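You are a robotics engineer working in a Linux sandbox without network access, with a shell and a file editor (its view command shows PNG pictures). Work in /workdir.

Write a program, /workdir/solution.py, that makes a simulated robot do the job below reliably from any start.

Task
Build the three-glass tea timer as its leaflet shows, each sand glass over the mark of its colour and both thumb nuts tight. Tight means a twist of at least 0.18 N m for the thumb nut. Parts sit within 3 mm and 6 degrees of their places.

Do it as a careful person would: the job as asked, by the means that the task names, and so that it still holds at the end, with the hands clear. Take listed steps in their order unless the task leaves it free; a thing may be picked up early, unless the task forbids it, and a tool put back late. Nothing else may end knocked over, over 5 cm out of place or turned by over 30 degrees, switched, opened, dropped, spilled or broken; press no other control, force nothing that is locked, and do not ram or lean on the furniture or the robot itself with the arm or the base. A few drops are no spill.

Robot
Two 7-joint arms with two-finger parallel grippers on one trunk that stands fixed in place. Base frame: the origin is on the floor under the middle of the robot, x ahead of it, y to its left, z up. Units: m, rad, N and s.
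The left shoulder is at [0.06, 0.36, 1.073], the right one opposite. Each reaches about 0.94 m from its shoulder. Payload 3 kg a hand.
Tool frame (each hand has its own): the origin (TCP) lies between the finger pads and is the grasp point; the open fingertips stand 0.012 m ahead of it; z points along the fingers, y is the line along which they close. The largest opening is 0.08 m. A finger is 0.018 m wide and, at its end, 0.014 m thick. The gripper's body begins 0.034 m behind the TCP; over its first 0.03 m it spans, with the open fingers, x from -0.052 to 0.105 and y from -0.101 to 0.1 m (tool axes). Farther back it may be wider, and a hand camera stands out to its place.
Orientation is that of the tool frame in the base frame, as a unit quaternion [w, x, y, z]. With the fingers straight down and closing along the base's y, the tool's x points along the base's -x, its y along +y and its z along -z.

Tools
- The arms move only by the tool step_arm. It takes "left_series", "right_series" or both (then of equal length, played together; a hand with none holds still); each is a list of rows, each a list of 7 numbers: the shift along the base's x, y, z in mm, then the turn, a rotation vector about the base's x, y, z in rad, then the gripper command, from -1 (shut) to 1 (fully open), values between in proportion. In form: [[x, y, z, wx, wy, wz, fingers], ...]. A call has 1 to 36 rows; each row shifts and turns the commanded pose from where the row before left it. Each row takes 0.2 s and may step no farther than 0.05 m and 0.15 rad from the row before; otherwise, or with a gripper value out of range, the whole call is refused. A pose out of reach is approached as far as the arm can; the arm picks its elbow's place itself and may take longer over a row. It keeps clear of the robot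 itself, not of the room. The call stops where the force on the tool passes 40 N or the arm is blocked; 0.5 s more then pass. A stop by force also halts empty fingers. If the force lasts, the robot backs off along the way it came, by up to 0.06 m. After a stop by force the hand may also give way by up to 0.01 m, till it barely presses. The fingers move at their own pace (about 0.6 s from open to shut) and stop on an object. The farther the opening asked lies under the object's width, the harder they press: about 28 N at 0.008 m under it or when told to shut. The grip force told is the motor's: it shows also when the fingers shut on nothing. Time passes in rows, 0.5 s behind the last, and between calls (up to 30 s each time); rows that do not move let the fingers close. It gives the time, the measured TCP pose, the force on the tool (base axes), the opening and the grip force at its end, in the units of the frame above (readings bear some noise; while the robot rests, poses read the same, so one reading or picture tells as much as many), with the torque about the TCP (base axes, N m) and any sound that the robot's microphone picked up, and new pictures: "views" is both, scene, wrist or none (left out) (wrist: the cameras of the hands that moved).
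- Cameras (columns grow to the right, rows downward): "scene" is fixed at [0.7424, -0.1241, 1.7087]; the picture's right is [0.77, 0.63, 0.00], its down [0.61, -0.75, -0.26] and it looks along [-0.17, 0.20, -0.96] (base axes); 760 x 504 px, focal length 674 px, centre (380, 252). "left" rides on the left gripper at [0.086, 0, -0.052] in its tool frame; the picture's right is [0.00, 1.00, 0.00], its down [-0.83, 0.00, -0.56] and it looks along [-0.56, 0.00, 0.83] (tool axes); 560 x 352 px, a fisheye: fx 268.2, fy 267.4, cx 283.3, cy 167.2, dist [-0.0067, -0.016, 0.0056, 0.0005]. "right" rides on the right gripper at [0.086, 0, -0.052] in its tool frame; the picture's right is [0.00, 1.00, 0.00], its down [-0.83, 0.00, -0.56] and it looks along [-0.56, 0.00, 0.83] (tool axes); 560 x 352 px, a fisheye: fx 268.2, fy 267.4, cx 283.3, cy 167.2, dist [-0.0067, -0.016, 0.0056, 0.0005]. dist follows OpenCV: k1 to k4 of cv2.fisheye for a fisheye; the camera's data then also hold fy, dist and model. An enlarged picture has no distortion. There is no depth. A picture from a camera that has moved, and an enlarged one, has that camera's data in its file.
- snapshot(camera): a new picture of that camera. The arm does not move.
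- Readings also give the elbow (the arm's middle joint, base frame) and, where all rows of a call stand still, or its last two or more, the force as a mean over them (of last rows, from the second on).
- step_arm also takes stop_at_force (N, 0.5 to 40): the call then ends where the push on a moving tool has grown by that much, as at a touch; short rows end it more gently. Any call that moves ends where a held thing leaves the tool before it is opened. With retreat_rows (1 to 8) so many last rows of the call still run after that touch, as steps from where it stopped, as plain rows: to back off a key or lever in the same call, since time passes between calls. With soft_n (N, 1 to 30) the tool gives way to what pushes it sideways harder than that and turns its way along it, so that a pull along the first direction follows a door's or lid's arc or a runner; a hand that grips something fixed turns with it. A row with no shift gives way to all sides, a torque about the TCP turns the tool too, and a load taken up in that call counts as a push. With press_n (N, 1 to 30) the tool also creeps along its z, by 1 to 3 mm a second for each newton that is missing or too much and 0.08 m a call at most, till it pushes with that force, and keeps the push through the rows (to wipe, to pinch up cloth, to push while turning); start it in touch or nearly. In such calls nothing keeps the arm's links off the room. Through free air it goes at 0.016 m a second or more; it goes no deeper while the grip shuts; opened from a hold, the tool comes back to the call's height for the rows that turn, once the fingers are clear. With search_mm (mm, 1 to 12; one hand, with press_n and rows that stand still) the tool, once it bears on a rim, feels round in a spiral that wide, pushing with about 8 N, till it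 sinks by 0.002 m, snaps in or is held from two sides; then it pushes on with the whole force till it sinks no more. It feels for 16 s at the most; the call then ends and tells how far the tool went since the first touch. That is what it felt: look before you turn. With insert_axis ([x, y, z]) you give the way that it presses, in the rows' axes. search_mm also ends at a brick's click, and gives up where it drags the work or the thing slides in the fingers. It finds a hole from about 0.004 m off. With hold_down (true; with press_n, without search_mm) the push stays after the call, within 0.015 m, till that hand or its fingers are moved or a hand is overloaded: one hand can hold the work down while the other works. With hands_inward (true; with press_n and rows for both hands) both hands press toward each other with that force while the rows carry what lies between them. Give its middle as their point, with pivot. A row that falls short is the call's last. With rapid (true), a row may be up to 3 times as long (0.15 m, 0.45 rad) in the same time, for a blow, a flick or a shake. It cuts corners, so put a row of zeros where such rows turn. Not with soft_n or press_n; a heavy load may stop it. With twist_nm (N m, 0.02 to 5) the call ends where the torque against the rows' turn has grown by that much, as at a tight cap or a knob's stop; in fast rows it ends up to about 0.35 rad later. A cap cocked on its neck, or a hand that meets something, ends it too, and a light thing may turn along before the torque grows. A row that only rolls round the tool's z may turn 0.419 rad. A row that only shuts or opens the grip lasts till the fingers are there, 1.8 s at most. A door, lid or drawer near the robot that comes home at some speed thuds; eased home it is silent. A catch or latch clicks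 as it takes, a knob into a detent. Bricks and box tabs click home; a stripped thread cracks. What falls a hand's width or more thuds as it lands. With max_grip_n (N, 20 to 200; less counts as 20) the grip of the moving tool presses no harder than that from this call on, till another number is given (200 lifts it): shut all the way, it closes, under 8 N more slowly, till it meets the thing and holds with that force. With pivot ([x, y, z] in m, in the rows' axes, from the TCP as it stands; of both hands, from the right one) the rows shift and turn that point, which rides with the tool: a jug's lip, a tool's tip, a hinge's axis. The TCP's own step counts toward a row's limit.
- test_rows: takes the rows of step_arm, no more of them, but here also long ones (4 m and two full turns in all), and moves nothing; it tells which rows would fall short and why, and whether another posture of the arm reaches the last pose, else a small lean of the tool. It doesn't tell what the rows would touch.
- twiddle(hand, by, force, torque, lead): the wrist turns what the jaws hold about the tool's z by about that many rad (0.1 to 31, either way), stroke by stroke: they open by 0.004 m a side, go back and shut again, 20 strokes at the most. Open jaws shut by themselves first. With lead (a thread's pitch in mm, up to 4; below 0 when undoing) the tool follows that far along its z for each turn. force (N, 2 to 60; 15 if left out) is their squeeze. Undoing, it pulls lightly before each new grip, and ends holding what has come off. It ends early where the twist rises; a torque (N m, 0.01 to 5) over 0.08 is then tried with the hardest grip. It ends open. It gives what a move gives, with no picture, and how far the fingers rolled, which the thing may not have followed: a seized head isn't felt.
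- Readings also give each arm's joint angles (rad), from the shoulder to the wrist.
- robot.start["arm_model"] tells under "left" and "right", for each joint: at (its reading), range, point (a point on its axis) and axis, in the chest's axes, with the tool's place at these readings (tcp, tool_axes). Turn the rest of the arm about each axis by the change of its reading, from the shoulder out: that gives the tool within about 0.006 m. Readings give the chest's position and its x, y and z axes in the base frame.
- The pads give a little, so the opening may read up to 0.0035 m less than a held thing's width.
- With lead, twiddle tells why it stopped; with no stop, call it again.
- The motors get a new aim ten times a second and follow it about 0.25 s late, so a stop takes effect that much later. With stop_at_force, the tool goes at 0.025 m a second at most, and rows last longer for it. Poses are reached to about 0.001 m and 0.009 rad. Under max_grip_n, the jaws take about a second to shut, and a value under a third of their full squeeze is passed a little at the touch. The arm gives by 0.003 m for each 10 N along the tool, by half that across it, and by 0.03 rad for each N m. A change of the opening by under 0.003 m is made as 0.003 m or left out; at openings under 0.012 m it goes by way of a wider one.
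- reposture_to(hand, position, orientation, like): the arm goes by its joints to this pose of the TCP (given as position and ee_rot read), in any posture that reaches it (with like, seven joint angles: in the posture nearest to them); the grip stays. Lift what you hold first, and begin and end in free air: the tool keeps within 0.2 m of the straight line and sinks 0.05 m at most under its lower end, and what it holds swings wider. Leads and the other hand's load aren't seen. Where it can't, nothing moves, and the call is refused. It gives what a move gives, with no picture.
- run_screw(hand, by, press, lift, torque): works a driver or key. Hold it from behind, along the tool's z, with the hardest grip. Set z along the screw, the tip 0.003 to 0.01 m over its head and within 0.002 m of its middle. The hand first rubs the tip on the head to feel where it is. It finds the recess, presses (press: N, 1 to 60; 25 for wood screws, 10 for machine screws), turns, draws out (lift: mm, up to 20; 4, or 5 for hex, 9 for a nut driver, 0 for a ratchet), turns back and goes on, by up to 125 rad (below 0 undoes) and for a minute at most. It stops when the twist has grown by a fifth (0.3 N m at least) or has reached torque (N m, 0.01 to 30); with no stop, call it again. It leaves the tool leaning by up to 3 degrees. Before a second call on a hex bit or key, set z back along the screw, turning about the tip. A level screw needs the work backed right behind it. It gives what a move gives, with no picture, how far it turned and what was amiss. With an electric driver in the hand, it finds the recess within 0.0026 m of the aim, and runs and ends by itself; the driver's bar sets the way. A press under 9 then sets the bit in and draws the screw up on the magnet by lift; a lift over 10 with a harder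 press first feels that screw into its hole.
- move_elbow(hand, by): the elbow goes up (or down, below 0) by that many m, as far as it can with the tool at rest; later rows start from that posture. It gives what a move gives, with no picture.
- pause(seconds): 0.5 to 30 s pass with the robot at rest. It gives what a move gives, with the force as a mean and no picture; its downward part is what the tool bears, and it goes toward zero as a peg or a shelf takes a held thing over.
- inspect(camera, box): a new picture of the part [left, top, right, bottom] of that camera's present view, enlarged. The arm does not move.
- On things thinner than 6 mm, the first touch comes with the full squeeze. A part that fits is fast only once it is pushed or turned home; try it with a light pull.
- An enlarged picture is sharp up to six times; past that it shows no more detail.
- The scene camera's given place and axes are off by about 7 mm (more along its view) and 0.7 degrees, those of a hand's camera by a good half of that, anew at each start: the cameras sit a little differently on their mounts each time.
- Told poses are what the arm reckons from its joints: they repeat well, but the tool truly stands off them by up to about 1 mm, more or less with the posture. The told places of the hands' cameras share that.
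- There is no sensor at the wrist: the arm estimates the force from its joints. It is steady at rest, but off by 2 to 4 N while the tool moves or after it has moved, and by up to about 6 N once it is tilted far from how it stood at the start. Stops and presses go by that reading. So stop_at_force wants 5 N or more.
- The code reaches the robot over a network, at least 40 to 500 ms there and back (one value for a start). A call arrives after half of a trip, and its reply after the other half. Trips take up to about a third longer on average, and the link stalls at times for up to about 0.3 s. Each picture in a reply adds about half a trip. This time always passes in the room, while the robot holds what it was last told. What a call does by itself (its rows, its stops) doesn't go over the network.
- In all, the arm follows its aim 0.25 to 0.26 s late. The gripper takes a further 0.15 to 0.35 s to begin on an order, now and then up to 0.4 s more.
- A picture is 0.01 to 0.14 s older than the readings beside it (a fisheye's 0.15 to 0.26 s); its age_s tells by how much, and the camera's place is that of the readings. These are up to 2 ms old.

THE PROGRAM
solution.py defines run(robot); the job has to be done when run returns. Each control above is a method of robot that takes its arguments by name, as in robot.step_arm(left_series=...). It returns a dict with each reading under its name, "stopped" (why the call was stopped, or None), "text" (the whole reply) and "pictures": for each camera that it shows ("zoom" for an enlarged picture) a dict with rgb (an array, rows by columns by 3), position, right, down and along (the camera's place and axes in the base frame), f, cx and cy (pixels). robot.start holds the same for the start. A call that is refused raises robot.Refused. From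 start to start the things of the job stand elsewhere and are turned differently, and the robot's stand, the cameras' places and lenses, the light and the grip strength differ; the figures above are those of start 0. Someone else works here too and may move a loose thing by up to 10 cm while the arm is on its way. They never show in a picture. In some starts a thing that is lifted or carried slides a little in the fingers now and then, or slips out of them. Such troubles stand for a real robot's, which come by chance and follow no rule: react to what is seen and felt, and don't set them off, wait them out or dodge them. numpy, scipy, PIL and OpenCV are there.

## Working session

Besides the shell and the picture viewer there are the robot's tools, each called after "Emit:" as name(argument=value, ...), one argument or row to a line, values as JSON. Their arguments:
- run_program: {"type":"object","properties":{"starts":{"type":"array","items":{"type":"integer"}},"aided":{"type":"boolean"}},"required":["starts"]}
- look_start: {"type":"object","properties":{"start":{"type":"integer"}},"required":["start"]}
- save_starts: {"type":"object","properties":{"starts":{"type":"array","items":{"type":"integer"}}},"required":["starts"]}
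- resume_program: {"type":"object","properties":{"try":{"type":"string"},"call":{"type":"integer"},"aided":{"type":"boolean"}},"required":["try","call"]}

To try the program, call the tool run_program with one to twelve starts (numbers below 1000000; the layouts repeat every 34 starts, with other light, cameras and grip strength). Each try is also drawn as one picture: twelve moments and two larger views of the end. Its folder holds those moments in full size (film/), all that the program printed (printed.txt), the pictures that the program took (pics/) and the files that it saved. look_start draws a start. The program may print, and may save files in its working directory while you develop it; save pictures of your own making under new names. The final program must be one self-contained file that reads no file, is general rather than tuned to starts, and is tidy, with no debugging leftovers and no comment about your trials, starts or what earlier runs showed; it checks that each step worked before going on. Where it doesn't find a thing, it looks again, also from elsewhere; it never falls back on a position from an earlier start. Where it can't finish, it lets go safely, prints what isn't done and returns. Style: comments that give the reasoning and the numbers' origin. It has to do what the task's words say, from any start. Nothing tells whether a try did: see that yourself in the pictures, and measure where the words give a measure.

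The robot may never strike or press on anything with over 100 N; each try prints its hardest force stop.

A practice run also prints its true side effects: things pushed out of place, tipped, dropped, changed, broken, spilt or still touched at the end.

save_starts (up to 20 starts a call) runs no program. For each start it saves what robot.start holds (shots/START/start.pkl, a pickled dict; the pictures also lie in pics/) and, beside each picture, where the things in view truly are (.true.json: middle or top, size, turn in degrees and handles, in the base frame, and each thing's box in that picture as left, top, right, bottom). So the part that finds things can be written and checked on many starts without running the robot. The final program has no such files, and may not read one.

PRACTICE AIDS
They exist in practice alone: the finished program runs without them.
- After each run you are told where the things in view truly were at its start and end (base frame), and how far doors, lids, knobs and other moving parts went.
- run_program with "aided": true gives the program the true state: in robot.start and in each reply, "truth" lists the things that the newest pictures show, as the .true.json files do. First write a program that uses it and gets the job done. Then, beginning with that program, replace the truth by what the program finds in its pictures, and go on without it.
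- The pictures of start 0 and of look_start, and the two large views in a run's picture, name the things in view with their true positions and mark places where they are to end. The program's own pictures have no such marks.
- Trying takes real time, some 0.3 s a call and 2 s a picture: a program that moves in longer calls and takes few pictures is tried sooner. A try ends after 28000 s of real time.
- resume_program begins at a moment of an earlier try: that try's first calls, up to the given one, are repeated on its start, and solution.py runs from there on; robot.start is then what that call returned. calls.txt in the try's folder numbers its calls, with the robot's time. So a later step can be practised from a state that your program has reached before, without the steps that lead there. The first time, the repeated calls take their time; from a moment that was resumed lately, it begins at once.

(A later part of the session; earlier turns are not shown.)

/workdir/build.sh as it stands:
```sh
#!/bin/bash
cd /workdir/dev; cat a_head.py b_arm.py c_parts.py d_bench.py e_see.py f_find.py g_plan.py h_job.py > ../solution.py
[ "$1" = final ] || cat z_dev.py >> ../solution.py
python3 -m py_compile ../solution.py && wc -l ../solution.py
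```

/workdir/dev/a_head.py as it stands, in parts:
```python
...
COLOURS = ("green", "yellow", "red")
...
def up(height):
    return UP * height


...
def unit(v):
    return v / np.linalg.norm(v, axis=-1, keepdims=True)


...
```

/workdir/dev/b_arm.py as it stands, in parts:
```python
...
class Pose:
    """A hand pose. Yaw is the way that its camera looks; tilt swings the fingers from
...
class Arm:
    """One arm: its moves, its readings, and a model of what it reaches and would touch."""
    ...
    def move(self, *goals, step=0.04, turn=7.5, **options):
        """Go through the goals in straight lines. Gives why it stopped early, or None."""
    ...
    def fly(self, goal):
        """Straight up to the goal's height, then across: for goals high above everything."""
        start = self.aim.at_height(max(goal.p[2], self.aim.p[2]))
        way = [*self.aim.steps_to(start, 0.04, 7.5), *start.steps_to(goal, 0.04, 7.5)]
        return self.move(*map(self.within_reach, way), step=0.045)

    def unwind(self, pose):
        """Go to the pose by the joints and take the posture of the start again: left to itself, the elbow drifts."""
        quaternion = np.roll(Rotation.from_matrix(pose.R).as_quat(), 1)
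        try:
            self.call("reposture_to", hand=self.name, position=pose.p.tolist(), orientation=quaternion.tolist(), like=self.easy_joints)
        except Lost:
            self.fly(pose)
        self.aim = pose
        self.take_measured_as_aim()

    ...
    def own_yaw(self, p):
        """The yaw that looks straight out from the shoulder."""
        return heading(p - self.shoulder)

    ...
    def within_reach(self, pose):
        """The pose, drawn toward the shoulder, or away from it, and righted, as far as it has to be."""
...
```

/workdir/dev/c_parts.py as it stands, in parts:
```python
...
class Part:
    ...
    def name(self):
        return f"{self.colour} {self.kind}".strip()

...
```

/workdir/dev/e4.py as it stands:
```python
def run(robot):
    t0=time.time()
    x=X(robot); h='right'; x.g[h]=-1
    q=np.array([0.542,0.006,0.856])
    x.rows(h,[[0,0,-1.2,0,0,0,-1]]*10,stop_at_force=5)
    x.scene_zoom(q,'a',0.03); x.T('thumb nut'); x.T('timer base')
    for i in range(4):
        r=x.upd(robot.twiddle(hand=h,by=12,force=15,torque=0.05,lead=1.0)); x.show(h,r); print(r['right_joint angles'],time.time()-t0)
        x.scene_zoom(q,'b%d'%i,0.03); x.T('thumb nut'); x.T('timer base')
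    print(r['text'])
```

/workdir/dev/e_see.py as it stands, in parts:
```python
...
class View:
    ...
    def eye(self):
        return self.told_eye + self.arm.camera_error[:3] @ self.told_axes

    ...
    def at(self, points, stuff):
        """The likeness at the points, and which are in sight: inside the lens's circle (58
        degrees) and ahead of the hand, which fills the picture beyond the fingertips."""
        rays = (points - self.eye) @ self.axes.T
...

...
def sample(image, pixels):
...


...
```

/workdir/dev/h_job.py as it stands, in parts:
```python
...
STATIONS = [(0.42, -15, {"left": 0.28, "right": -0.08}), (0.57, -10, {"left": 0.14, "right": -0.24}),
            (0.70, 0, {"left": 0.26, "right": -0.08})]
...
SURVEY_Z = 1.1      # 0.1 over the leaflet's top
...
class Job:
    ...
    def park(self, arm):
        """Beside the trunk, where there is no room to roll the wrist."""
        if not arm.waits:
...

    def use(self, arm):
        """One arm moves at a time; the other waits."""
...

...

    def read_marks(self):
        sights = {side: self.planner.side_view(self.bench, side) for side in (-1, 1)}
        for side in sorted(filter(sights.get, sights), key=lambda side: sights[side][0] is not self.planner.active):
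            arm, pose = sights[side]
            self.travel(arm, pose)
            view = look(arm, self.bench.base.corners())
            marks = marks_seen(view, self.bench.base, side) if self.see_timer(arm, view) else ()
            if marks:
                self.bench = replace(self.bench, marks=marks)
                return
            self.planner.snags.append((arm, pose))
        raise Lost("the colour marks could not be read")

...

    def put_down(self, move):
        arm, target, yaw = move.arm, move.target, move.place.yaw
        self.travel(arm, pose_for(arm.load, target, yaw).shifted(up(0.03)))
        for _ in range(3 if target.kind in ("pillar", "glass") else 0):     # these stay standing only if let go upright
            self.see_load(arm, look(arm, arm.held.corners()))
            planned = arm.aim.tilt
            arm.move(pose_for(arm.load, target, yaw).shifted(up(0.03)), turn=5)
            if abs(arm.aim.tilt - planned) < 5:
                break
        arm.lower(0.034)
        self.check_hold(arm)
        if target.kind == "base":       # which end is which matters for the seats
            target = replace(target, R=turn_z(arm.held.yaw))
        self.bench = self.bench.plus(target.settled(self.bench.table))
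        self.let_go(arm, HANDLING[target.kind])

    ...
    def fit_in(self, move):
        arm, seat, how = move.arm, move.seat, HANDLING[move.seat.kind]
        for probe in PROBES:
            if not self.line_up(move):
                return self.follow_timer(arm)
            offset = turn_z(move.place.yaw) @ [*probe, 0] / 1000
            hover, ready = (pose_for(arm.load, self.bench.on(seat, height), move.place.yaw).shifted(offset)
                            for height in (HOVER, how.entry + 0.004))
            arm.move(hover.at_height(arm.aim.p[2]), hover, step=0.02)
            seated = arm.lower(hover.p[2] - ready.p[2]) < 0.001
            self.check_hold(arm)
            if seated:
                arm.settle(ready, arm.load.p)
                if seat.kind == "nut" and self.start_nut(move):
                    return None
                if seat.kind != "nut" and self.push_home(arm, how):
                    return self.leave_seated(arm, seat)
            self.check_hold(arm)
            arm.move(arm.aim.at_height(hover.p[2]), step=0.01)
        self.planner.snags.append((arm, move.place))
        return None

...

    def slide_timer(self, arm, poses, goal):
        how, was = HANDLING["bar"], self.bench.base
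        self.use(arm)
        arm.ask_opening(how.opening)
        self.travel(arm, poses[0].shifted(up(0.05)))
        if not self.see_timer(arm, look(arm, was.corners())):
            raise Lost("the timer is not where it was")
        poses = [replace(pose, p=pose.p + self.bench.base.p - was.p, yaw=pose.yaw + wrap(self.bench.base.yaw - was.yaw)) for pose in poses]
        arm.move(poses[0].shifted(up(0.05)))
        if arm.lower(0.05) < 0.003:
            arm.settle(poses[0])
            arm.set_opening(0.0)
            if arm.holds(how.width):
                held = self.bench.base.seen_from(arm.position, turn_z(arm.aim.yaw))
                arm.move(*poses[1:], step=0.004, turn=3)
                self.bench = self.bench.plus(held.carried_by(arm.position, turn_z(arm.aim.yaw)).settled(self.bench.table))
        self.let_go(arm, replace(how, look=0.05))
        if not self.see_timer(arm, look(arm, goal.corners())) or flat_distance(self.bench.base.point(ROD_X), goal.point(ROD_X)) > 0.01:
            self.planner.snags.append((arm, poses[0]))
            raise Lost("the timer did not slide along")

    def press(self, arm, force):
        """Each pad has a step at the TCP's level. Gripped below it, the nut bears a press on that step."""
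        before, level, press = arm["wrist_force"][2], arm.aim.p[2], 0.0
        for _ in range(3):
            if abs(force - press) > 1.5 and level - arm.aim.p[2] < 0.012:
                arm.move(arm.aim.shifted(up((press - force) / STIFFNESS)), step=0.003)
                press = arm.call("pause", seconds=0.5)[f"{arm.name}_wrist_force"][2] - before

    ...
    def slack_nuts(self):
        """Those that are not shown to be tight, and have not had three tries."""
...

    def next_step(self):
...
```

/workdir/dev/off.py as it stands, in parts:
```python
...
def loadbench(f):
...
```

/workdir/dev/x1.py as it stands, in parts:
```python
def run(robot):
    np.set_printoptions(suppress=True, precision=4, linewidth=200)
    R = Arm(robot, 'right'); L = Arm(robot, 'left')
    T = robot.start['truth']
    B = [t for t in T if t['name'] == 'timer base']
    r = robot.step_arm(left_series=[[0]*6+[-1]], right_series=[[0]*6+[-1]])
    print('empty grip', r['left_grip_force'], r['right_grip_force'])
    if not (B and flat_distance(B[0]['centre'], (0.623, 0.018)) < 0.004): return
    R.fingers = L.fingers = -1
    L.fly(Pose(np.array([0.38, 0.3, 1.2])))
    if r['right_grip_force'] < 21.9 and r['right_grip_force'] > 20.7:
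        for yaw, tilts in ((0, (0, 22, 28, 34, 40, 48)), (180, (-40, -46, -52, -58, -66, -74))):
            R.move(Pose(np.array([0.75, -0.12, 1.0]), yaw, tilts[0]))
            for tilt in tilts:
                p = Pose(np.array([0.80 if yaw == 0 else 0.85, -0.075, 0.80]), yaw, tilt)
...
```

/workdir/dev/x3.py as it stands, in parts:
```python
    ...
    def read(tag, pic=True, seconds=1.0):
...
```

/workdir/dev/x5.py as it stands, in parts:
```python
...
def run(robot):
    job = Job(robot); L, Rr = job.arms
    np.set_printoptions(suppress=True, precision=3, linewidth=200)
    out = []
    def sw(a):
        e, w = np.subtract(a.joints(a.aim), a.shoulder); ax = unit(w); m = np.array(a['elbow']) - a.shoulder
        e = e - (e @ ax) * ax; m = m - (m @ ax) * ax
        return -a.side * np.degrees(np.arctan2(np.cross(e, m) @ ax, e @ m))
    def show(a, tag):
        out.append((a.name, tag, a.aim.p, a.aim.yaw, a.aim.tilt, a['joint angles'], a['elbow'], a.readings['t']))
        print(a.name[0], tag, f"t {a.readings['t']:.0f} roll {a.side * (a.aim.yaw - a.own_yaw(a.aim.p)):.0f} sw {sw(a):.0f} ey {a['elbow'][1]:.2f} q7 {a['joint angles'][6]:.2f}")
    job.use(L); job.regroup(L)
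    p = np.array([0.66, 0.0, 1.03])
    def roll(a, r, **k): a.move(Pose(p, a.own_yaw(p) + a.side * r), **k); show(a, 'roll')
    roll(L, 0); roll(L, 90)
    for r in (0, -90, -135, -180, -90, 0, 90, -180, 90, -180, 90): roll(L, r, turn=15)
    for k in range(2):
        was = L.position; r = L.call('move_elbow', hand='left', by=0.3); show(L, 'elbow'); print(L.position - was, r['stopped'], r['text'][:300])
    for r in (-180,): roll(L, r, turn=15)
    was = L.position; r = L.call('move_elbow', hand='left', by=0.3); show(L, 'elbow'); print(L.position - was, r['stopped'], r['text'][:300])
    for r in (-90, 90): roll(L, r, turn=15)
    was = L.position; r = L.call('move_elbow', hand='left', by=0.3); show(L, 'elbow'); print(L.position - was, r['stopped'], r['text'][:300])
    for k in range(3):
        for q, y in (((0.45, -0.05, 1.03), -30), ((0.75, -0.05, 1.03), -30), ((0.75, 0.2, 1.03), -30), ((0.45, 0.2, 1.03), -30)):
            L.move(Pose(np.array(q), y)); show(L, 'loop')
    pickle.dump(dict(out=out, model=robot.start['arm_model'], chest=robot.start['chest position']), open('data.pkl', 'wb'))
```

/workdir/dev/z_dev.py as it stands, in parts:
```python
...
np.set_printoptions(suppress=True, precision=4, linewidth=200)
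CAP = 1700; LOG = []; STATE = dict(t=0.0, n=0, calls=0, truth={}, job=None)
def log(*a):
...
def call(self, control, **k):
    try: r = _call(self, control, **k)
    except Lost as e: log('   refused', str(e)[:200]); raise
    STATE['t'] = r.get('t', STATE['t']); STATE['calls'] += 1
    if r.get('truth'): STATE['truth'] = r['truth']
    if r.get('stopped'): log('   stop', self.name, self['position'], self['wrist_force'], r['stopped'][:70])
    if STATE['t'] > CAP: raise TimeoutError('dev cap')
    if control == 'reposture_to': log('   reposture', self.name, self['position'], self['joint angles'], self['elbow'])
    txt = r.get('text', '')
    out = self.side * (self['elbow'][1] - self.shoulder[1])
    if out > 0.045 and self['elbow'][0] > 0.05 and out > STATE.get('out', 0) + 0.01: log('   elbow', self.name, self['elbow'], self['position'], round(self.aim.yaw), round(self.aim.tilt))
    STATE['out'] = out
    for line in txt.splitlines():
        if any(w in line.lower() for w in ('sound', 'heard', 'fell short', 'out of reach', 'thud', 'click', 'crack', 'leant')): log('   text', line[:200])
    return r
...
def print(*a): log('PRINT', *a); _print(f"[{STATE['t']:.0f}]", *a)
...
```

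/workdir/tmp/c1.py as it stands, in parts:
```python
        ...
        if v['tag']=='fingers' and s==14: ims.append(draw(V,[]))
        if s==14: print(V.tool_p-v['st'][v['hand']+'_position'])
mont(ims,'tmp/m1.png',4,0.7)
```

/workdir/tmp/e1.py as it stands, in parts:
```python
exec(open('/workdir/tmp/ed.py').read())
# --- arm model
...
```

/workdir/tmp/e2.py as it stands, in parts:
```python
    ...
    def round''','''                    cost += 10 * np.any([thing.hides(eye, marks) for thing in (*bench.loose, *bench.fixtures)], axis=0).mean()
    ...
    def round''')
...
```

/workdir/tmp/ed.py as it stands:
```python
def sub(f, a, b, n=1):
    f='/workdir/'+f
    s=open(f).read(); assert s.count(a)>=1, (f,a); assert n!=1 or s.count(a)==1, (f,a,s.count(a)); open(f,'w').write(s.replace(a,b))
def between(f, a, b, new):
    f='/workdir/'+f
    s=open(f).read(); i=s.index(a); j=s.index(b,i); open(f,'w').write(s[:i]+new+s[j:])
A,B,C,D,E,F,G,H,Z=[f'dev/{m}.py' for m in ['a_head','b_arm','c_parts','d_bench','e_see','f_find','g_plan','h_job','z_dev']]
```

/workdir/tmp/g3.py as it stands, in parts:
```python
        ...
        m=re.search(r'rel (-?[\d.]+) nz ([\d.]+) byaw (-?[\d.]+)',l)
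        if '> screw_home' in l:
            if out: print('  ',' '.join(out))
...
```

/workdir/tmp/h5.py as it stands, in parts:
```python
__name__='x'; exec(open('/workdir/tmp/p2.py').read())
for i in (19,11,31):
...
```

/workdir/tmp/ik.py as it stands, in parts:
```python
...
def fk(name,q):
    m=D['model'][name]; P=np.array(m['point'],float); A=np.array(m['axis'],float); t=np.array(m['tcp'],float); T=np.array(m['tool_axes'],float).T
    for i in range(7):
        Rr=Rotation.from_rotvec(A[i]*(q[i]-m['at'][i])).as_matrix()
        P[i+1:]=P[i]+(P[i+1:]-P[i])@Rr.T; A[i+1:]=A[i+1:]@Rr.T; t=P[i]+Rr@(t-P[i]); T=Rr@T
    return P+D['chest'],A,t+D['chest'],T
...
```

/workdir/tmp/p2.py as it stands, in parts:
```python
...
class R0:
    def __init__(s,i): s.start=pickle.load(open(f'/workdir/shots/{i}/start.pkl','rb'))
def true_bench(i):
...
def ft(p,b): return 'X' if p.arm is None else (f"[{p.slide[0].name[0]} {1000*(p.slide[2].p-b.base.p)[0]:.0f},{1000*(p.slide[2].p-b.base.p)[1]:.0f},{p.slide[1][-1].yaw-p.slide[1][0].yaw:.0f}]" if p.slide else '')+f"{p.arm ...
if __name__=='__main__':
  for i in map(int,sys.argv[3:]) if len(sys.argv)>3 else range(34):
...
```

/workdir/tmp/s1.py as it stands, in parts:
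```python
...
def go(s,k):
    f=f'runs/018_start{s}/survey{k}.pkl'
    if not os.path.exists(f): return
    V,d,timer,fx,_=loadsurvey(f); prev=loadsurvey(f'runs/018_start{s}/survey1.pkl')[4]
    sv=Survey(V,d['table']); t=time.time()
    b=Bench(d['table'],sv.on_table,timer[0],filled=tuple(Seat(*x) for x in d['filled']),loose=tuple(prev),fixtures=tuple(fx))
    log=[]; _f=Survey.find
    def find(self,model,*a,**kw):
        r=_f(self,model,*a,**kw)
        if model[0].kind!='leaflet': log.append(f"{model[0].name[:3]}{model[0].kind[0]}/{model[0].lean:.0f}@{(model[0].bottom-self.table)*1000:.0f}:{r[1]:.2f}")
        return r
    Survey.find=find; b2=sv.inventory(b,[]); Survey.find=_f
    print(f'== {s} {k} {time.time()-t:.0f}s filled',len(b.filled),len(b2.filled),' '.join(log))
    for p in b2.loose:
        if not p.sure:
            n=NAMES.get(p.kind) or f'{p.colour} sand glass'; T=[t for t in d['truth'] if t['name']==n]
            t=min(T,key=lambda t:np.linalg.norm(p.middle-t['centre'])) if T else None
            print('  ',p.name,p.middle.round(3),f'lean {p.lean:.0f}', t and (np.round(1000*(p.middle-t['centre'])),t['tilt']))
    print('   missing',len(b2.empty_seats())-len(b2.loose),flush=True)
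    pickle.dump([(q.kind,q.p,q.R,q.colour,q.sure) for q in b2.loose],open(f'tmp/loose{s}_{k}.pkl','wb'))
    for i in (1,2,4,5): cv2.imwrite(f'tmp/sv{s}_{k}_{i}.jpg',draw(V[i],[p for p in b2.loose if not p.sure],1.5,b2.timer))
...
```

View /workdir/tmp/m.png

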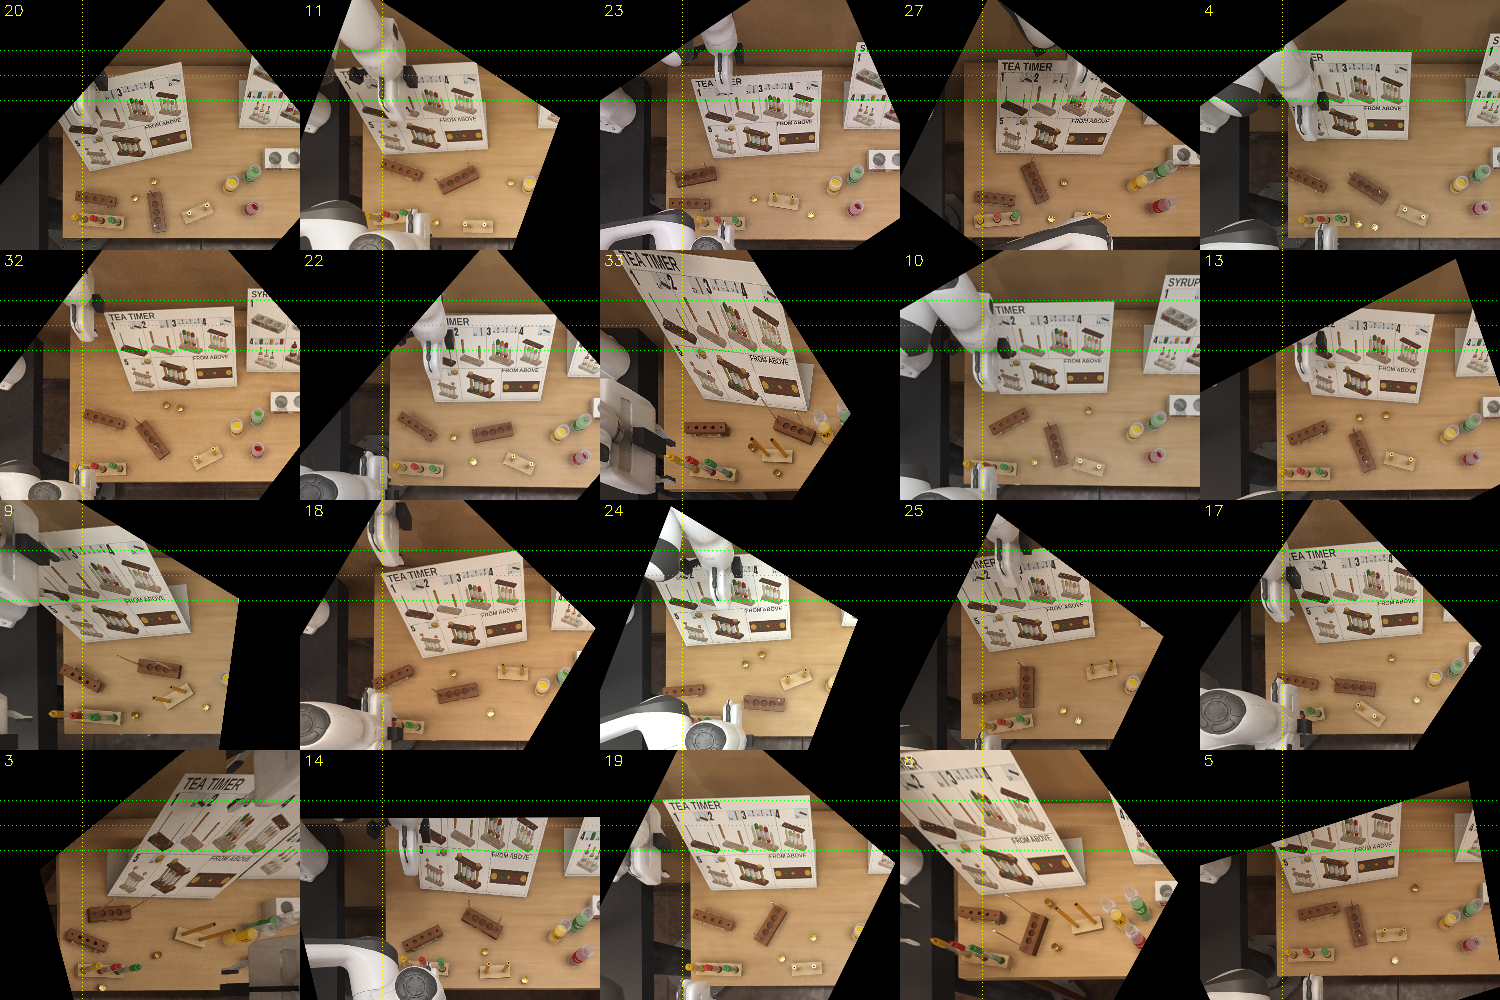

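```bash
cd /workdir; cat > tmp/sim.py <<'EOF'
"""kinematic dry run: python3 tmp/sim.py layouts"""
exec(open('/workdir/tmp/p2.py').read().split("if __name__")[0])
import random
class Sim:
    class Refused(Exception): pass
    def __init__(s,i):
        s.start=pickle.load(open(f'/workdir/shots/{i}/start.pkl','rb')); s.M=s.start['arm_model']; s.chest=np.array(s.start['chest position'])
        s.q={h:np.array(s.start[h+'_joint angles'],float) for h in ('left','right')}; s.w={h:0.08 for h in s.q}; s.t=0; s.rec=[]; s.tag=''; s.n=0; s.rep=0
        s.aim={h:s.fk(h,s.q[h])[2:] for h in s.q}
    def fk(s,name,q):
        m=s.M[name]; P=np.array(m['point'],float); A=np.array(m['axis'],float); t=np.array(m['tcp'],float); T=np.array(m['tool_axes'],float).T
        for i in range(7):
            Rr=cv2.Rodrigues(A[i]*(q[i]-m['at'][i]))[0]
            P[i+1:]=P[i]+(P[i+1:]-P[i])@Rr.T; A[i+1:]=A[i+1:]@Rr.T; t=P[i]+Rr@(t-P[i]); T=Rr@T
        return P+s.chest,A,t+s.chest,T
    def ik(s,h,q,p,R,n=3):
        lo,hi=np.array(s.M[h]['range']).T
        for _ in range(n):
            P,A,t,T=s.fk(h,q); J=np.vstack([np.cross(A,t-P).T,A.T]); e=np.r_[p-t,cv2.Rodrigues(R@T.T)[0].ravel()]
            dq=J.T@np.linalg.solve(J@J.T+1e-4*np.eye(6),e); at=(q+dq<lo)|(q+dq>hi)
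            if at.any(): J[:,at]=0; dq=J.T@np.linalg.solve(J@J.T+1e-4*np.eye(6),e)
            q=np.clip(q+dq*min(1,0.3/(np.abs(dq).max()+1e-9)),lo,hi)
        return q
    def note(s,h):
        P=s.fk(h,s.q[h])[0]; sd=1 if h=='left' else -1
        s.rec.append((sd*P[3,1],h,s.tag,P[3].round(2),s.q[h].round(2),s.n,sd*P[5,1]))
    def reply(s):
        r=dict(stopped=None,text='',t=s.t); s.n+=1
        for h in s.q:
            P,A,t,T=s.fk(h,s.q[h]); p,R=s.aim[h]
            r.update({h+'_position':p.copy(),h+'_ee_rot':np.roll(Rotation.from_matrix(R).as_quat(),1),h+'_width':s.w[h],h+'_grip_force':25,h+'_wrist_force':np.zeros(3),h+'_joint angles':s.q[h].tolist(),h+'_elbow':P[3]})
        return r
    def step_arm(s,left_series=None,right_series=None,**k):
        h,rows=('left',left_series) if left_series else ('right',right_series)
        for row in rows:
            for _ in range(2):
                p,R=s.aim[h]; s.aim[h]=p+np.array(row[:3])/2000,Rotation.from_rotvec(np.array(row[3:6])/2).as_matrix()@R
                s.q[h]=s.ik(h,s.q[h],*s.aim[h],n=2)
            s.w[h]=0.04*(row[6]+1); s.t+=0.2; s.note(h)
        s.t+=0.8; return s.reply()
    def pause(s,seconds): return s.reply()
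    def move_elbow(s,**k): return s.reply()
    def reposture_to(s,hand,position,orientation,like):
        s.aim[hand]=np.array(position),Rotation.from_quat(np.roll(orientation,-1)).as_matrix(); q0=s.q[hand]; q1=s.ik(hand,np.array(like),*s.aim[hand],n=20); tag=s.tag; s.tag='reposture'
        for a in np.linspace(0,1,12): s.q[hand]=q0+a*(q1-q0); s.note(hand)
        s.t+=3; s.tag=tag; s.rep+=1; return s.reply()
def look(*a): return None
def fit(views,parts,*a,**k): return list(parts),(0.0 if sys._getframe(1).f_code.co_name=='start_nut' else 1.0)
def marks_seen(*a): return tuple(random.sample(COLOURS,3))
Arm.holds=lambda s,w: True
Job.see_seated=lambda s,arm,seat,height=None:(up(s.slack.get(seat,0)),1.0)
Job.press=lambda *a:None
_st=Job.stroke
def _stroke(s,plan,seat,yaw,angle,press=0): _st(s,plan,seat,yaw,angle,press); return 0.25
Job.stroke=_stroke
def tagged(name):
    f=getattr(Job,name)
    def g(s,*a,**k):
        r=s.arms[0].robot; old=r.tag; r.tag=old+'/'+name+(':'+a[0].part.kind if isinstance(a and a[0],Move) else '')
        try: return f(s,*a,**k)
        finally: r.tag=old
    setattr(Job,name,g)
for n in ('pick','fit_in','put_down','tighten','read_marks','regroup','slide_timer','screw_home','start_nut','travel','park'): tagged(n)
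def dry(i,shake=0):
    r=Sim(i); job=Job(r); random.seed(i); rng=np.random.default_rng(i+100*shake)
    for a in job.arms: a.strength=25
    job.bench=true_bench(i)
    if shake: job.arms[shake%2].strength=15
    for arm in job.arms:
        job.use(arm)
        for x,tilt,y in STATIONS: arm.fly(Pose(np.array((x,y[arm.name],SURVEY_Z)),0,tilt))
    base=job.bench.base
    for arm in job.arms[::-1]:
        job.use(arm); r.tag='calib'; outward=(base.p-arm.shoulder)*[1,1,0]; spot=base.p-unit(outward)*max(np.linalg.norm(outward)-0.73,0)
        arm.fly(Pose(spot+up(0.35),arm.own_yaw(spot)))
        for height,swing in ((0.29,80),(0.2,0),(0.2,-80),(0.2,-160)): arm.move(arm.within_reach(Pose(spot+up(height),arm.own_yaw(spot)+arm.side*swing)))
        r.tag=''
    try:
        while job.slack_nuts(): job.next_step()
    except Lost as e: print('   lost',e)
    job.finish=None
    for arm in sorted(job.arms,key=lambda arm:arm is not job.planner.active): job.park(arm)
    o=f'{i:2d} t {r.t:.0f} rep {r.rep}'
    for h in ('left','right'):
        m=max((x for x in r.rec if x[1]==h),key=lambda x:x[0]); o+=f' | {h[0]} {m[0]:.3f} {m[2]} {m[3]} q3 {m[4][2]} w {max(x[6] for x in r.rec if x[1]==h):.2f}' if m[0]>0.385 else f' | {h[0]} {m[0]:.3f}'
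    print(o,flush=True); return r
if __name__=='__main__':
    if os.environ.get('PATCH'): exec(open(os.environ['PATCH']).read())
    for i in map(int,sys.argv[1:]) if len(sys.argv)>1 else range(34): dry(i,int(os.environ.get('SHAKE',0)))
EOF
export OMP_NUM_THREADS=1 OPENBLAS_NUM_THREADS=1; time (timeout 550 python3 tmp/sim.py 32 4 19 11 > tmp/o1.txt 2>&1 & timeout 550 python3 tmp/sim.py 20 14 0 2 > tmp/o2.txt 2>&1; wait); cat tmp/o1.txt tmp/o2.txt
```

```text
32 t 673 rep 12 | l 0.392 /tighten/screw_home [0.29 0.39 1.3 ] q3 0.86 w 0.38 | r 0.393 /tighten/park [-0.14 -0.39  1.33] q3 -0.12 w 0.38
 4 t 666 rep 10 | l 0.385 | r 0.380
19 t 730 rep 12 | l 0.393 /pick:nut/park/regroup [0.29 0.39 1.3 ] q3 0.76 w 0.38 | r 0.380
11 t 716 rep 12 | l 0.390 /tighten/screw_home [0.31 0.39 1.29] q3 0.88 w 0.38 | r 0.385 /pick:nut/park [-0.14 -0.39  1.33] q3 -0.1 w 0.38
20 t 675 rep 10 | l 0.381 | r 0.376
14 t 758 rep 14 | l 0.393 /tighten/screw_home [0.35 0.39 1.23] q3 0.75 w 0.38 | r 0.374
 0 t 631 rep 9 | l 0.385 /tighten/screw_home [0.32 0.39 1.27] q3 0.89 w 0.38 | r 0.379
 2 t 689 rep 10 | l 0.383 | r 0.394 /park [-0.14 -0.39  1.33] q3 -0.12 w 0.38
real	1m57.553s
user	3m22.209s
sys	0m9.882s
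```

```bash
cd /workdir; cat > tmp/sim2.py <<'EOF'
exec(open('/workdir/tmp/sim.py').read().split("if __name__")[0])
if os.environ.get('PATCH'): exec(open(os.environ['PATCH']).read())
for f in sys.argv[1:]:
    i=int(f.split('start')[1])%34
    V,b=loadbench(f+'/survey1.pkl'); b=replace(b,loose=tuple(replace(p,sure=True) for p in b.loose))
    true_bench=lambda i: b
    r=dry(i,int(os.environ.get('SHAKE',0)))
    if os.environ.get('V'):
        last=None
        for x in r.rec:
            if (x[1],x[2])!=last: print('    ',x[1:5])
            last=x[1],x[2]
EOF
export OMP_NUM_THREADS=1 OPENBLAS_NUM_THREADS=1; V=1 python3 tmp/sim2.py runs/026_start32 | grep -v right | cut -c1-170 | head -70; grep -E "take_stock" runs/026_start32/log.txt
```

```text
[0 #0] > take_stock 
[87 #59] take_stock ([27.8, 27.7], []) cpu 15Traceback (most recent call last):
  File "/workdir/tmp/sim2.py", line 1, in <module>
    exec(open('/workdir/tmp/sim.py').read().split("if __name__")[0])
    ~~~~^^^^^^^^^^^^^^^^^^^^^^^^^^^^^^^^^^^^^^^^^^^^^^^^^^^^^^^^^^^^
  File "<string>", line 2
    exec(open('/workdir/tmp/p2.py').read().split("
                                                 ^
SyntaxError: unterminated string literal (detected at line 2)
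```

```bash
cd /workdir; sed -i "1s/.*/exec(open('\/workdir\/tmp\/sim.py').read().rsplit('if __name__',1)[0])/" tmp/sim2.py; export OMP_NUM_THREADS=1 OPENBLAS_NUM_THREADS=1; V=1 python3 tmp/sim2.py runs/026_start32 | grep -v right | sed 's/array//g' | cut -c1-170 | head -70
```

```text
32 t 672 rep 12 | l 0.392 /tighten/screw_home [0.29 0.39 1.3 ] q3 0.86 w 0.38 | r 0.393 /tighten/park [-0.14 -0.39  1.33] q3 -0.12 w 0.38
     ('left', '', ([0.07, 0.36, 1.4 ]), ([-0.03, -0.22,  0.  ,  2.33,  0.  ,  1.04, -0.03]))
     ('left', '/park/regroup', ([0.23, 0.34, 1.35]), ([ 0.03,  0.29,  0.15,  1.55, -0.04,  1.31,  0.18]))
     ('left', 'reposture', ([0.23, 0.34, 1.35]), ([ 0.03,  0.28,  0.15,  1.49, -0.04,  1.37,  0.18]))
     ('left', '/park', ([0.06, 0.35, 1.4 ]), ([ 0.08, -0.24,  0.15,  2.11,  0.04,  1.27,  0.22]))
     ('left', '', ([-0.12,  0.37,  1.35]), ([ 0.02, -0.83, -0.02,  2.48, -0.01,  1.5 ,  0.01]))
     ('left', 'calib', ([0.1 , 0.34, 1.4 ]), ([ 0.09, -0.13,  0.18,  2.02,  0.02,  1.26,  0.25]))
     ('left', '/pick:pillar/park/regroup', ([0.28, 0.35, 1.31]), ([-0.23,  0.55,  0.81,  1.78, -0.46,  1.02, -2.51]))
     ('left', 'reposture', ([0.24, 0.34, 1.34]), ([-0.26,  0.4 ,  0.9 ,  1.49, -0.32,  1.4 , -2.6 ]))
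     ('left', '/pick:pillar/park', ([0.06, 0.35, 1.4 ]), ([ 0.08, -0.24,  0.15,  2.11,  0.04,  1.27,  0.22]))
     ('left', '/pick:pillar', ([-0.12,  0.37,  1.35]), ([ 0.02, -0.83, -0.02,  2.48, -0.01,  1.5 ,  0.01]))
     ('left', '/pick:pillar/travel', ([0.1 , 0.34, 1.4 ]), ([ 0.09, -0.13,  0.18,  2.02,  0.02,  1.26,  0.25]))
     ('left', '/pick:pillar', ([0.38, 0.27, 1.08]), ([ 0.11,  1.33,  0.64,  0.77, -0.73,  0.62, -3.05]))
     ('left', '/fit_in:pillar/travel', ([0.38, 0.28, 1.1 ]), ([ 0.1 ,  1.29,  0.65,  0.8 , -0.73,  0.63, -3.04]))
     ('left', '/fit_in:pillar', ([0.29, 0.27, 1.28]), ([ 0.33,  0.62,  0.12,  1.44, -0.05,  1.66,  0.05]))
     ('left', '/read_marks/travel', ([0.31, 0.27, 1.27]), ([ 0.33,  0.69,  0.11,  1.48, -0.05,  1.56,  0.05]))
     ('left', '/pick:glass/travel', ([0.21, 0.24, 1.34]), ([ 0.66,  0.38,  0.  ,  2.03, -0.  ,  0.73,  1.3 ]))
     ('left', '/pick:glass', ([0.23, 0.24, 1.32]), ([ 0.54,  0.45,  0.2 ,  2.01, -0.14,  0.7 ,  0.31]))
     ('left', '/fit_in:glass/travel', ([0.22, 0.24, 1.33]), ([ 0.54,  0.42,  0.21,  2.  , -0.13,  0.73,  0.3 ]))
     ('left', '/fit_in:glass', ([0.23, 0.29, 1.35]), ([ 0.34,  0.33,  0.12,  1.93, -0.05,  0.89,  0.07]))
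     ('left', '/pick:glass/travel', ([0.25, 0.28, 1.32]), ([ 0.34,  0.44,  0.11,  1.96, -0.07,  0.75,  0.08]))
     ('left', '/pick:glass', ([0.2 , 0.24, 1.34]), ([ 0.6 ,  0.34,  0.23,  2.19, -0.13,  0.63,  0.39]))
     ('left', '/fit_in:glass/travel', ([0.19, 0.25, 1.35]), ([ 0.59,  0.3 ,  0.23,  2.18, -0.11,  0.67,  0.38]))
     ('left', '/fit_in:glass', ([0.24, 0.28, 1.33]), ([ 0.35,  0.41,  0.14,  1.8 , -0.07,  0.93, -0.16]))
     ('left', '/pick:glass/travel', ([0.27, 0.27, 1.31]), ([ 0.36,  0.52,  0.13,  1.84, -0.09,  0.8 , -0.14]))
     ('left', '/pick:glass', ([0.17, 0.25, 1.36]), ([ 0.59,  0.25,  0.32,  2.33, -0.14,  0.58, -0.02]))
     ('left', '/fit_in:glass/travel', ([0.16, 0.26, 1.37]), ([ 0.58,  0.21,  0.33,  2.33, -0.12,  0.62, -0.04]))
     ('left', '/fit_in:glass', ([0.26, 0.27, 1.31]), ([ 0.38,  0.49,  0.14,  1.67, -0.08,  0.98, -0.13]))
     ('left', '/pick:bar/travel', ([0.28, 0.26, 1.29]), ([ 0.38,  0.57,  0.13,  1.7 , -0.09,  0.88, -0.12]))
     ('left', '/pick:bar', ([0.18, 0.3 , 1.37]), ([ 0.39,  0.15,  0.11,  2.59, -0.04,  0.4 ,  0.23]))
     ('left', '/fit_in:bar/travel', ([0.16, 0.31, 1.38]), ([ 0.39,  0.1 ,  0.11,  2.6 , -0.03,  0.44,  0.22]))
     ('left', '/fit_in:bar', ([0.24, 0.27, 1.33]), ([ 0.41,  0.41,  0.19,  1.96, -0.11,  0.78, -0.28]))
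     ('left', '/pick:nut/travel', ([0.26, 0.28, 1.32]), ([ 0.32,  0.45,  0.16,  1.82, -0.09,  0.88, -0.4 ]))
     ('left', '/pick:nut', ([0.34, 0.3 , 1.22]), ([ 0.18,  0.84,  0.07,  1.54, -0.07,  0.77, -0.51]))
     ('left', '/fit_in:nut/travel', ([0.34, 0.3 , 1.23]), ([ 0.18,  0.81,  0.07,  1.55, -0.07,  0.79, -0.51]))
     ('left', '/fit_in:nut', ([0.28, 0.21, 1.26]), ([ 0.67,  0.69, -0.2 ,  1.55,  0.16,  0.91,  1.48]))
     ('left', '/fit_in:nut/start_nut:nut', ([0.28, 0.21, 1.26]), ([ 0.67,  0.71, -0.19,  1.55,  0.16,  0.89,  1.48]))
     ('left', '/pick:nut/travel', ([0.33, 0.31, 1.25]), ([-0.02,  0.77,  0.69,  1.52, -0.54,  1.04, -2.85]))
     ('left', '/pick:nut', ([0.31, 0.27, 1.26]), ([ 0.39,  0.7 , -0.16,  1.81,  0.17,  0.64,  1.17]))
     ('left', '/fit_in:nut/travel', ([0.3 , 0.27, 1.27]), ([ 0.39,  0.66, -0.17,  1.82,  0.17,  0.67,  1.18]))
     ('left', '/fit_in:nut', ([0.23, 0.26, 1.34]), ([ 0.6 ,  0.38, -0.18,  2.07,  0.1 ,  0.7 ,  1.5 ]))
     ('left', '/fit_in:nut/start_nut:nut', ([0.23, 0.26, 1.33]), ([ 0.59,  0.41, -0.17,  2.07,  0.11,  0.67,  1.5 ]))
     ('left', '/tighten/park/regroup', ([0.23, 0.34, 1.35]), ([-0.15,  0.32,  0.6 ,  2.04, -0.23,  0.85, -2.2 ]))
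     ('left', 'reposture', ([0.17, 0.33, 1.38]), ([-0.2 ,  0.11,  0.65,  1.76, -0.07,  1.3 , -2.31]))
     ('left', '/tighten/park', ([0.06, 0.35, 1.4 ]), ([ 0.08, -0.24,  0.15,  2.11,  0.04,  1.27,  0.22]))
     ('left', '/tighten', ([-0.12,  0.37,  1.35]), ([ 0.02, -0.83, -0.02,  2.48, -0.01,  1.5 ,  0.01]))
     ('left', '/tighten/travel', ([0.1 , 0.34, 1.4 ]), ([ 0.09, -0.13,  0.18,  2.02,  0.02,  1.26,  0.25]))
     ('left', '/tighten', ([0.24, 0.3 , 1.34]), ([ 0.23,  0.35,  0.2 ,  2.07, -0.1 ,  0.73,  1.64]))
     ('left', '/tighten/screw_home', ([0.25, 0.3 , 1.33]), ([ 0.24,  0.42,  0.19,  2.07, -0.12,  0.66,  1.65]))
     ('left', '/tighten', ([0.28, 0.34, 1.32]), ([-0.13,  0.5 ,  0.56,  2.06, -0.41,  0.7 , -0.51]))
     ('left', '/tighten/park/regroup', ([0.23, 0.34, 1.35]), ([-0.21,  0.33,  0.66,  2.04, -0.26,  0.86, -0.61]))
     ('left', 'reposture', ([0.17, 0.33, 1.38]), ([-0.26,  0.11,  0.72,  1.76, -0.08,  1.3 , -0.73]))
     ('left', '/tighten/park', ([0.06, 0.35, 1.4 ]), ([ 0.08, -0.24,  0.15,  2.11,  0.04,  1.27,  0.22]))
     ('left', '/tighten', ([-0.12,  0.37,  1.35]), ([ 0.02, -0.83, -0.02,  2.48, -0.01,  1.5 ,  0.01]))
     ('left', '/tighten/regroup', ([0.1 , 0.34, 1.4 ]), ([ 0.09, -0.13,  0.18,  2.02,  0.02,  1.26,  0.25]))
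     ('left', 'reposture', ([0.1 , 0.34, 1.4 ]), ([ 0.09, -0.13,  0.18,  2.02,  0.02,  1.26,  0.25]))
     ('left', '/tighten/travel', ([0.1 , 0.34, 1.4 ]), ([ 0.09, -0.13,  0.17,  2.02,  0.02,  1.26,  0.25]))
     ('left', '/tighten', ([0.26, 0.34, 1.33]), ([ 0.03,  0.4 ,  0.21,  2.09,  1.14,  0.73, -2.16]))
     ('left', '/tighten', ([0.28, 0.34, 1.31]), ([ 0.02,  0.5 ,  0.21,  2.06,  1.19,  0.7 , -2.25]))
     ('left', '/park/regroup', ([0.23, 0.34, 1.35]), ([ 0.03,  0.32,  0.2 ,  2.11,  1.09,  0.78, -2.08]))
     ('left', 'reposture', ([0.15, 0.35, 1.39]), ([ 0.01,  0.03,  0.16,  1.97,  0.88,  1.07, -1.69]))
     ('left', '/park', ([0.06, 0.35, 1.4 ]), ([ 0.08, -0.24,  0.15,  2.11,  0.04,  1.27,  0.22]))
```

```bash
cd /workdir; sed -n 88,125p runs/026_start32/calls.txt | cut -c1-200; sed -n 36,53p runs/026_start32/log.txt | cut -c1-200
```

```text
88 151.6 s pause
89 151.8 s inspect
90 154.5 s step_arm
91 156.0 s reposture_to
92 158.3 s step_arm
93 160.5 s step_arm
94 168.8 s step_arm
95 169.9 s pause
96 170.0 s inspect
97 171.0 s step_arm
98 174.0 s step_arm
99 174.8 s step_arm
100 175.6 s step_arm
101 176.5 s step_arm
102 177.3 s step_arm
103 178.5 s step_arm
104 180.6 s step_arm
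105 187.4 s step_arm
106 188.6 s pause
107 188.7 s inspect
108 190.0 s step_arm
109 191.2 s step_arm
110 192.1 s step_arm
111 192.9 s step_arm
112 193.7 s step_arm
113 194.6 s step_arm
114 196.2 s step_arm
115 201.0 s step_arm
116 202.5 s step_arm
117 204.3 s step_arm
118 205.4 s pause
119 205.6 s inspect
120 209.9 s step_arm
121 211.0 s pause
122 211.1 s inspect
123 214.5 s step_arm
124 215.6 s pause
125 215.7 s inspect
[152 #89] > pick left pillar [0.8787 0.0089 0.7873] lean 0 -> Seat(kind='pillar', x=-0.064, colour='') tilt -33>-33 yaw -210>-23 cost 3.7
[156 #91]    reposture right [0.5604, -0.2198, 1.1499] [0.141, -0.134, 0.124, 2.019, 0.021, 1.25, 0.253] [0.097, -0.3449, 1.3969]
[170 #96]    fit6 pick pillar 0.97 d [3.9 0.1 0.1] r [0. 0. 0.] err [-0.4 -1.   0.4]
[174 #98] lower 0.0500 missing 0.0000 at [0.8829, 0.0105, 0.8235] F [1.1, 0.8, 2.1] 
[177 #102] settle miss [ 0.7  0.1 -0. ] [-0.1  0.2  0.2] 
[181 #104] pick (0.0147, 36.4) 
[181 #104] > fit_in 
[189 #107]    fit7 see_load pillar 0.96 d [-0.4 -0.4 -1. ] r [-0.2 -0.1 -0. ] err [-1.1 -1.2  0.5]
[189 #107]    fit8 see_timer base 0.76 d [-1.6 -3.5  0.1] r [ 0.   0.  -0.3] err [-1.  -1.4 -0.3] -0.6
[191 #109] lower 0.0110 missing 0.0000 at [0.5971, 0.1169, 0.9412] F [0.7, -1.7, 2.3] 
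[195 #113] settle miss [ 0.6  0.3 -0.1] [ 0.1 -0.  -0.2] 
[196 #114] lower 0.0090 missing 0.0000 at [0.5968, 0.1173, 0.9336] F [1.4, -1.0, 3.6] 
[201 #115] lower 0.1050 missing 0.0000 at [0.5973, 0.1168, 0.8307] F [-0.1, -0.2, 4.9] 
[205 #119]    fit9 see_timer base 0.88 d [ 0.4 -0.  -0.1] r [0.  0.  0.3] err [-0.6 -1.4 -0.3] -0.3
[205 #119]    fit10 see_seated pillar 0.89 d [-0.1 -0.2  1.1] r [-0.2  0.2 -0. ] err [-0.8 -1.1  0.7]
[211 #122]    fit11 see_timer base 0.84 d [1.  0.4 0.1] r [ 0.   0.  -0.1] err [ 0.3 -1.  -0.2] -0.4
[211 #122] read_marks ('green', 'yellow', 'red') 
[211 #122] > pick left green glass [ 0.5078 -0.0488  0.7878] lean 0 -> Seat(kind='glass', x=-0.032, colour='green') tilt 0>0 yaw -30>-23 cost 0.2
```

```bash
cd /workdir; python3 - <<'EOF'
exec(open('/workdir/tmp/ed.py').read())
sub(Z,"    txt = r.get('text', '')\n","""    txt = r.get('text', '')
    if control in ('step_arm', 'reposture_to'):
        with open('q.txt', 'a') as f: f.write(f"{STATE['calls']} {STATE['t']:.0f} {self.name[0]} {control[0]} {len(k.get(self.name + '_series', ()))} {np.round(self['position'], 3)} {self['joint angles']} {np.round(self['elbow'], 3)}\\n")
""")
sub(Z,"CAP = 1700","CAP = 300")
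EOF
./build.sh
```

```text
2301 ../solution.py
```

Emit:
run_program(
  starts=[32],
  aided=true,
)

```text
start 32: the program ran to its end; ended at 303 s after 181 calls; force stops 0; side effects: none; picture: runs/028_start32/film.png
truly, at the start (base frame, m): timer base middle [0.635, 0.066, 0.793], turned -53.0 degrees; green sand glass middle [0.508, -0.049, 0.787], turned 1.0 degrees; yellow sand glass middle [0.376, -0.053, 0.787], turned 1.0 degrees; red sand glass middle [0.442, -0.051, 0.787], turned 1.0 degrees; timer pillar middle [0.82, -0.022, 0.787], turned 27.0 degrees; timer pillar middle [0.883, 0.01, 0.787], turned 27.0 degrees; timer top bar middle [0.447, 0.146, 0.751], turned -17.0 degrees; thumb nut middle [0.744, 0.195, 0.738], turned 111.0 degrees; thumb nut middle [0.689, 0.207, 0.738], turned -166.0 degrees; sand glass rack middle [0.442, -0.051, 0.738], turned 1.0 degrees; leaflet middle [0.757, 0.371, 0.863], turned 3.0 degrees; ribbed rest middle [0.447, 0.146, 0.738], turned -17.0 degrees
truly, at the end (base frame, m): timer base middle [0.635, 0.066, 0.793], turned -54.0 degrees; green sand glass middle [0.617, 0.091, 0.793], turned 8.0 degrees; yellow sand glass middle [0.636, 0.066, 0.793], turned -23.0 degrees; red sand glass middle [0.442, -0.051, 0.787], turned 1.0 degrees; timer pillar middle [0.674, 0.014, 0.793], turned 35.0 degrees; timer pillar middle [0.598, 0.117, 0.793], turned -148.0 degrees; timer top bar middle [0.447, 0.146, 0.751], turned -17.0 degrees; thumb nut middle [0.744, 0.195, 0.738], turned 111.0 degrees; thumb nut middle [0.689, 0.207, 0.738], turned -166.0 degrees; sand glass rack middle [0.442, -0.051, 0.738], turned 1.0 degrees; ribbed rest middle [0.447, 0.146, 0.738], turned -17.0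 degrees; peg board middle [0.852, -0.006, 0.747], turned 26.0 degrees
[303] g
    log('>', name, show(self, *a)); return f(self, *a, **k)
                                           ~^^^^^^^^^^^^^^^
  File "solution.py", line 1861, in pick
    self.travel(arm, move.pick.shifted(up(how.look)))
    ~~~~~~~~~~~^^^^^^^^^^^^^^^^^^^^^^^^^^^^^^^^^^^^^^
  File "solution.py", line 1709, in travel
    stop = arm.move(*self.planner.way(self.bench, arm, goal), step=0.02 if arm.load else 0.03)
  File "solution.py", line 235, in move
    reply = self.call("step_arm", **{f"{self.name}_series": rows}, **options)
  File "solution.py", line 2192, in call
    if STATE['t'] > CAP: raise TimeoutError('dev cap')
                         ^^^^^^^^^^^^^^^^^^^^^^^^^^^^^
TimeoutError: dev cap
```

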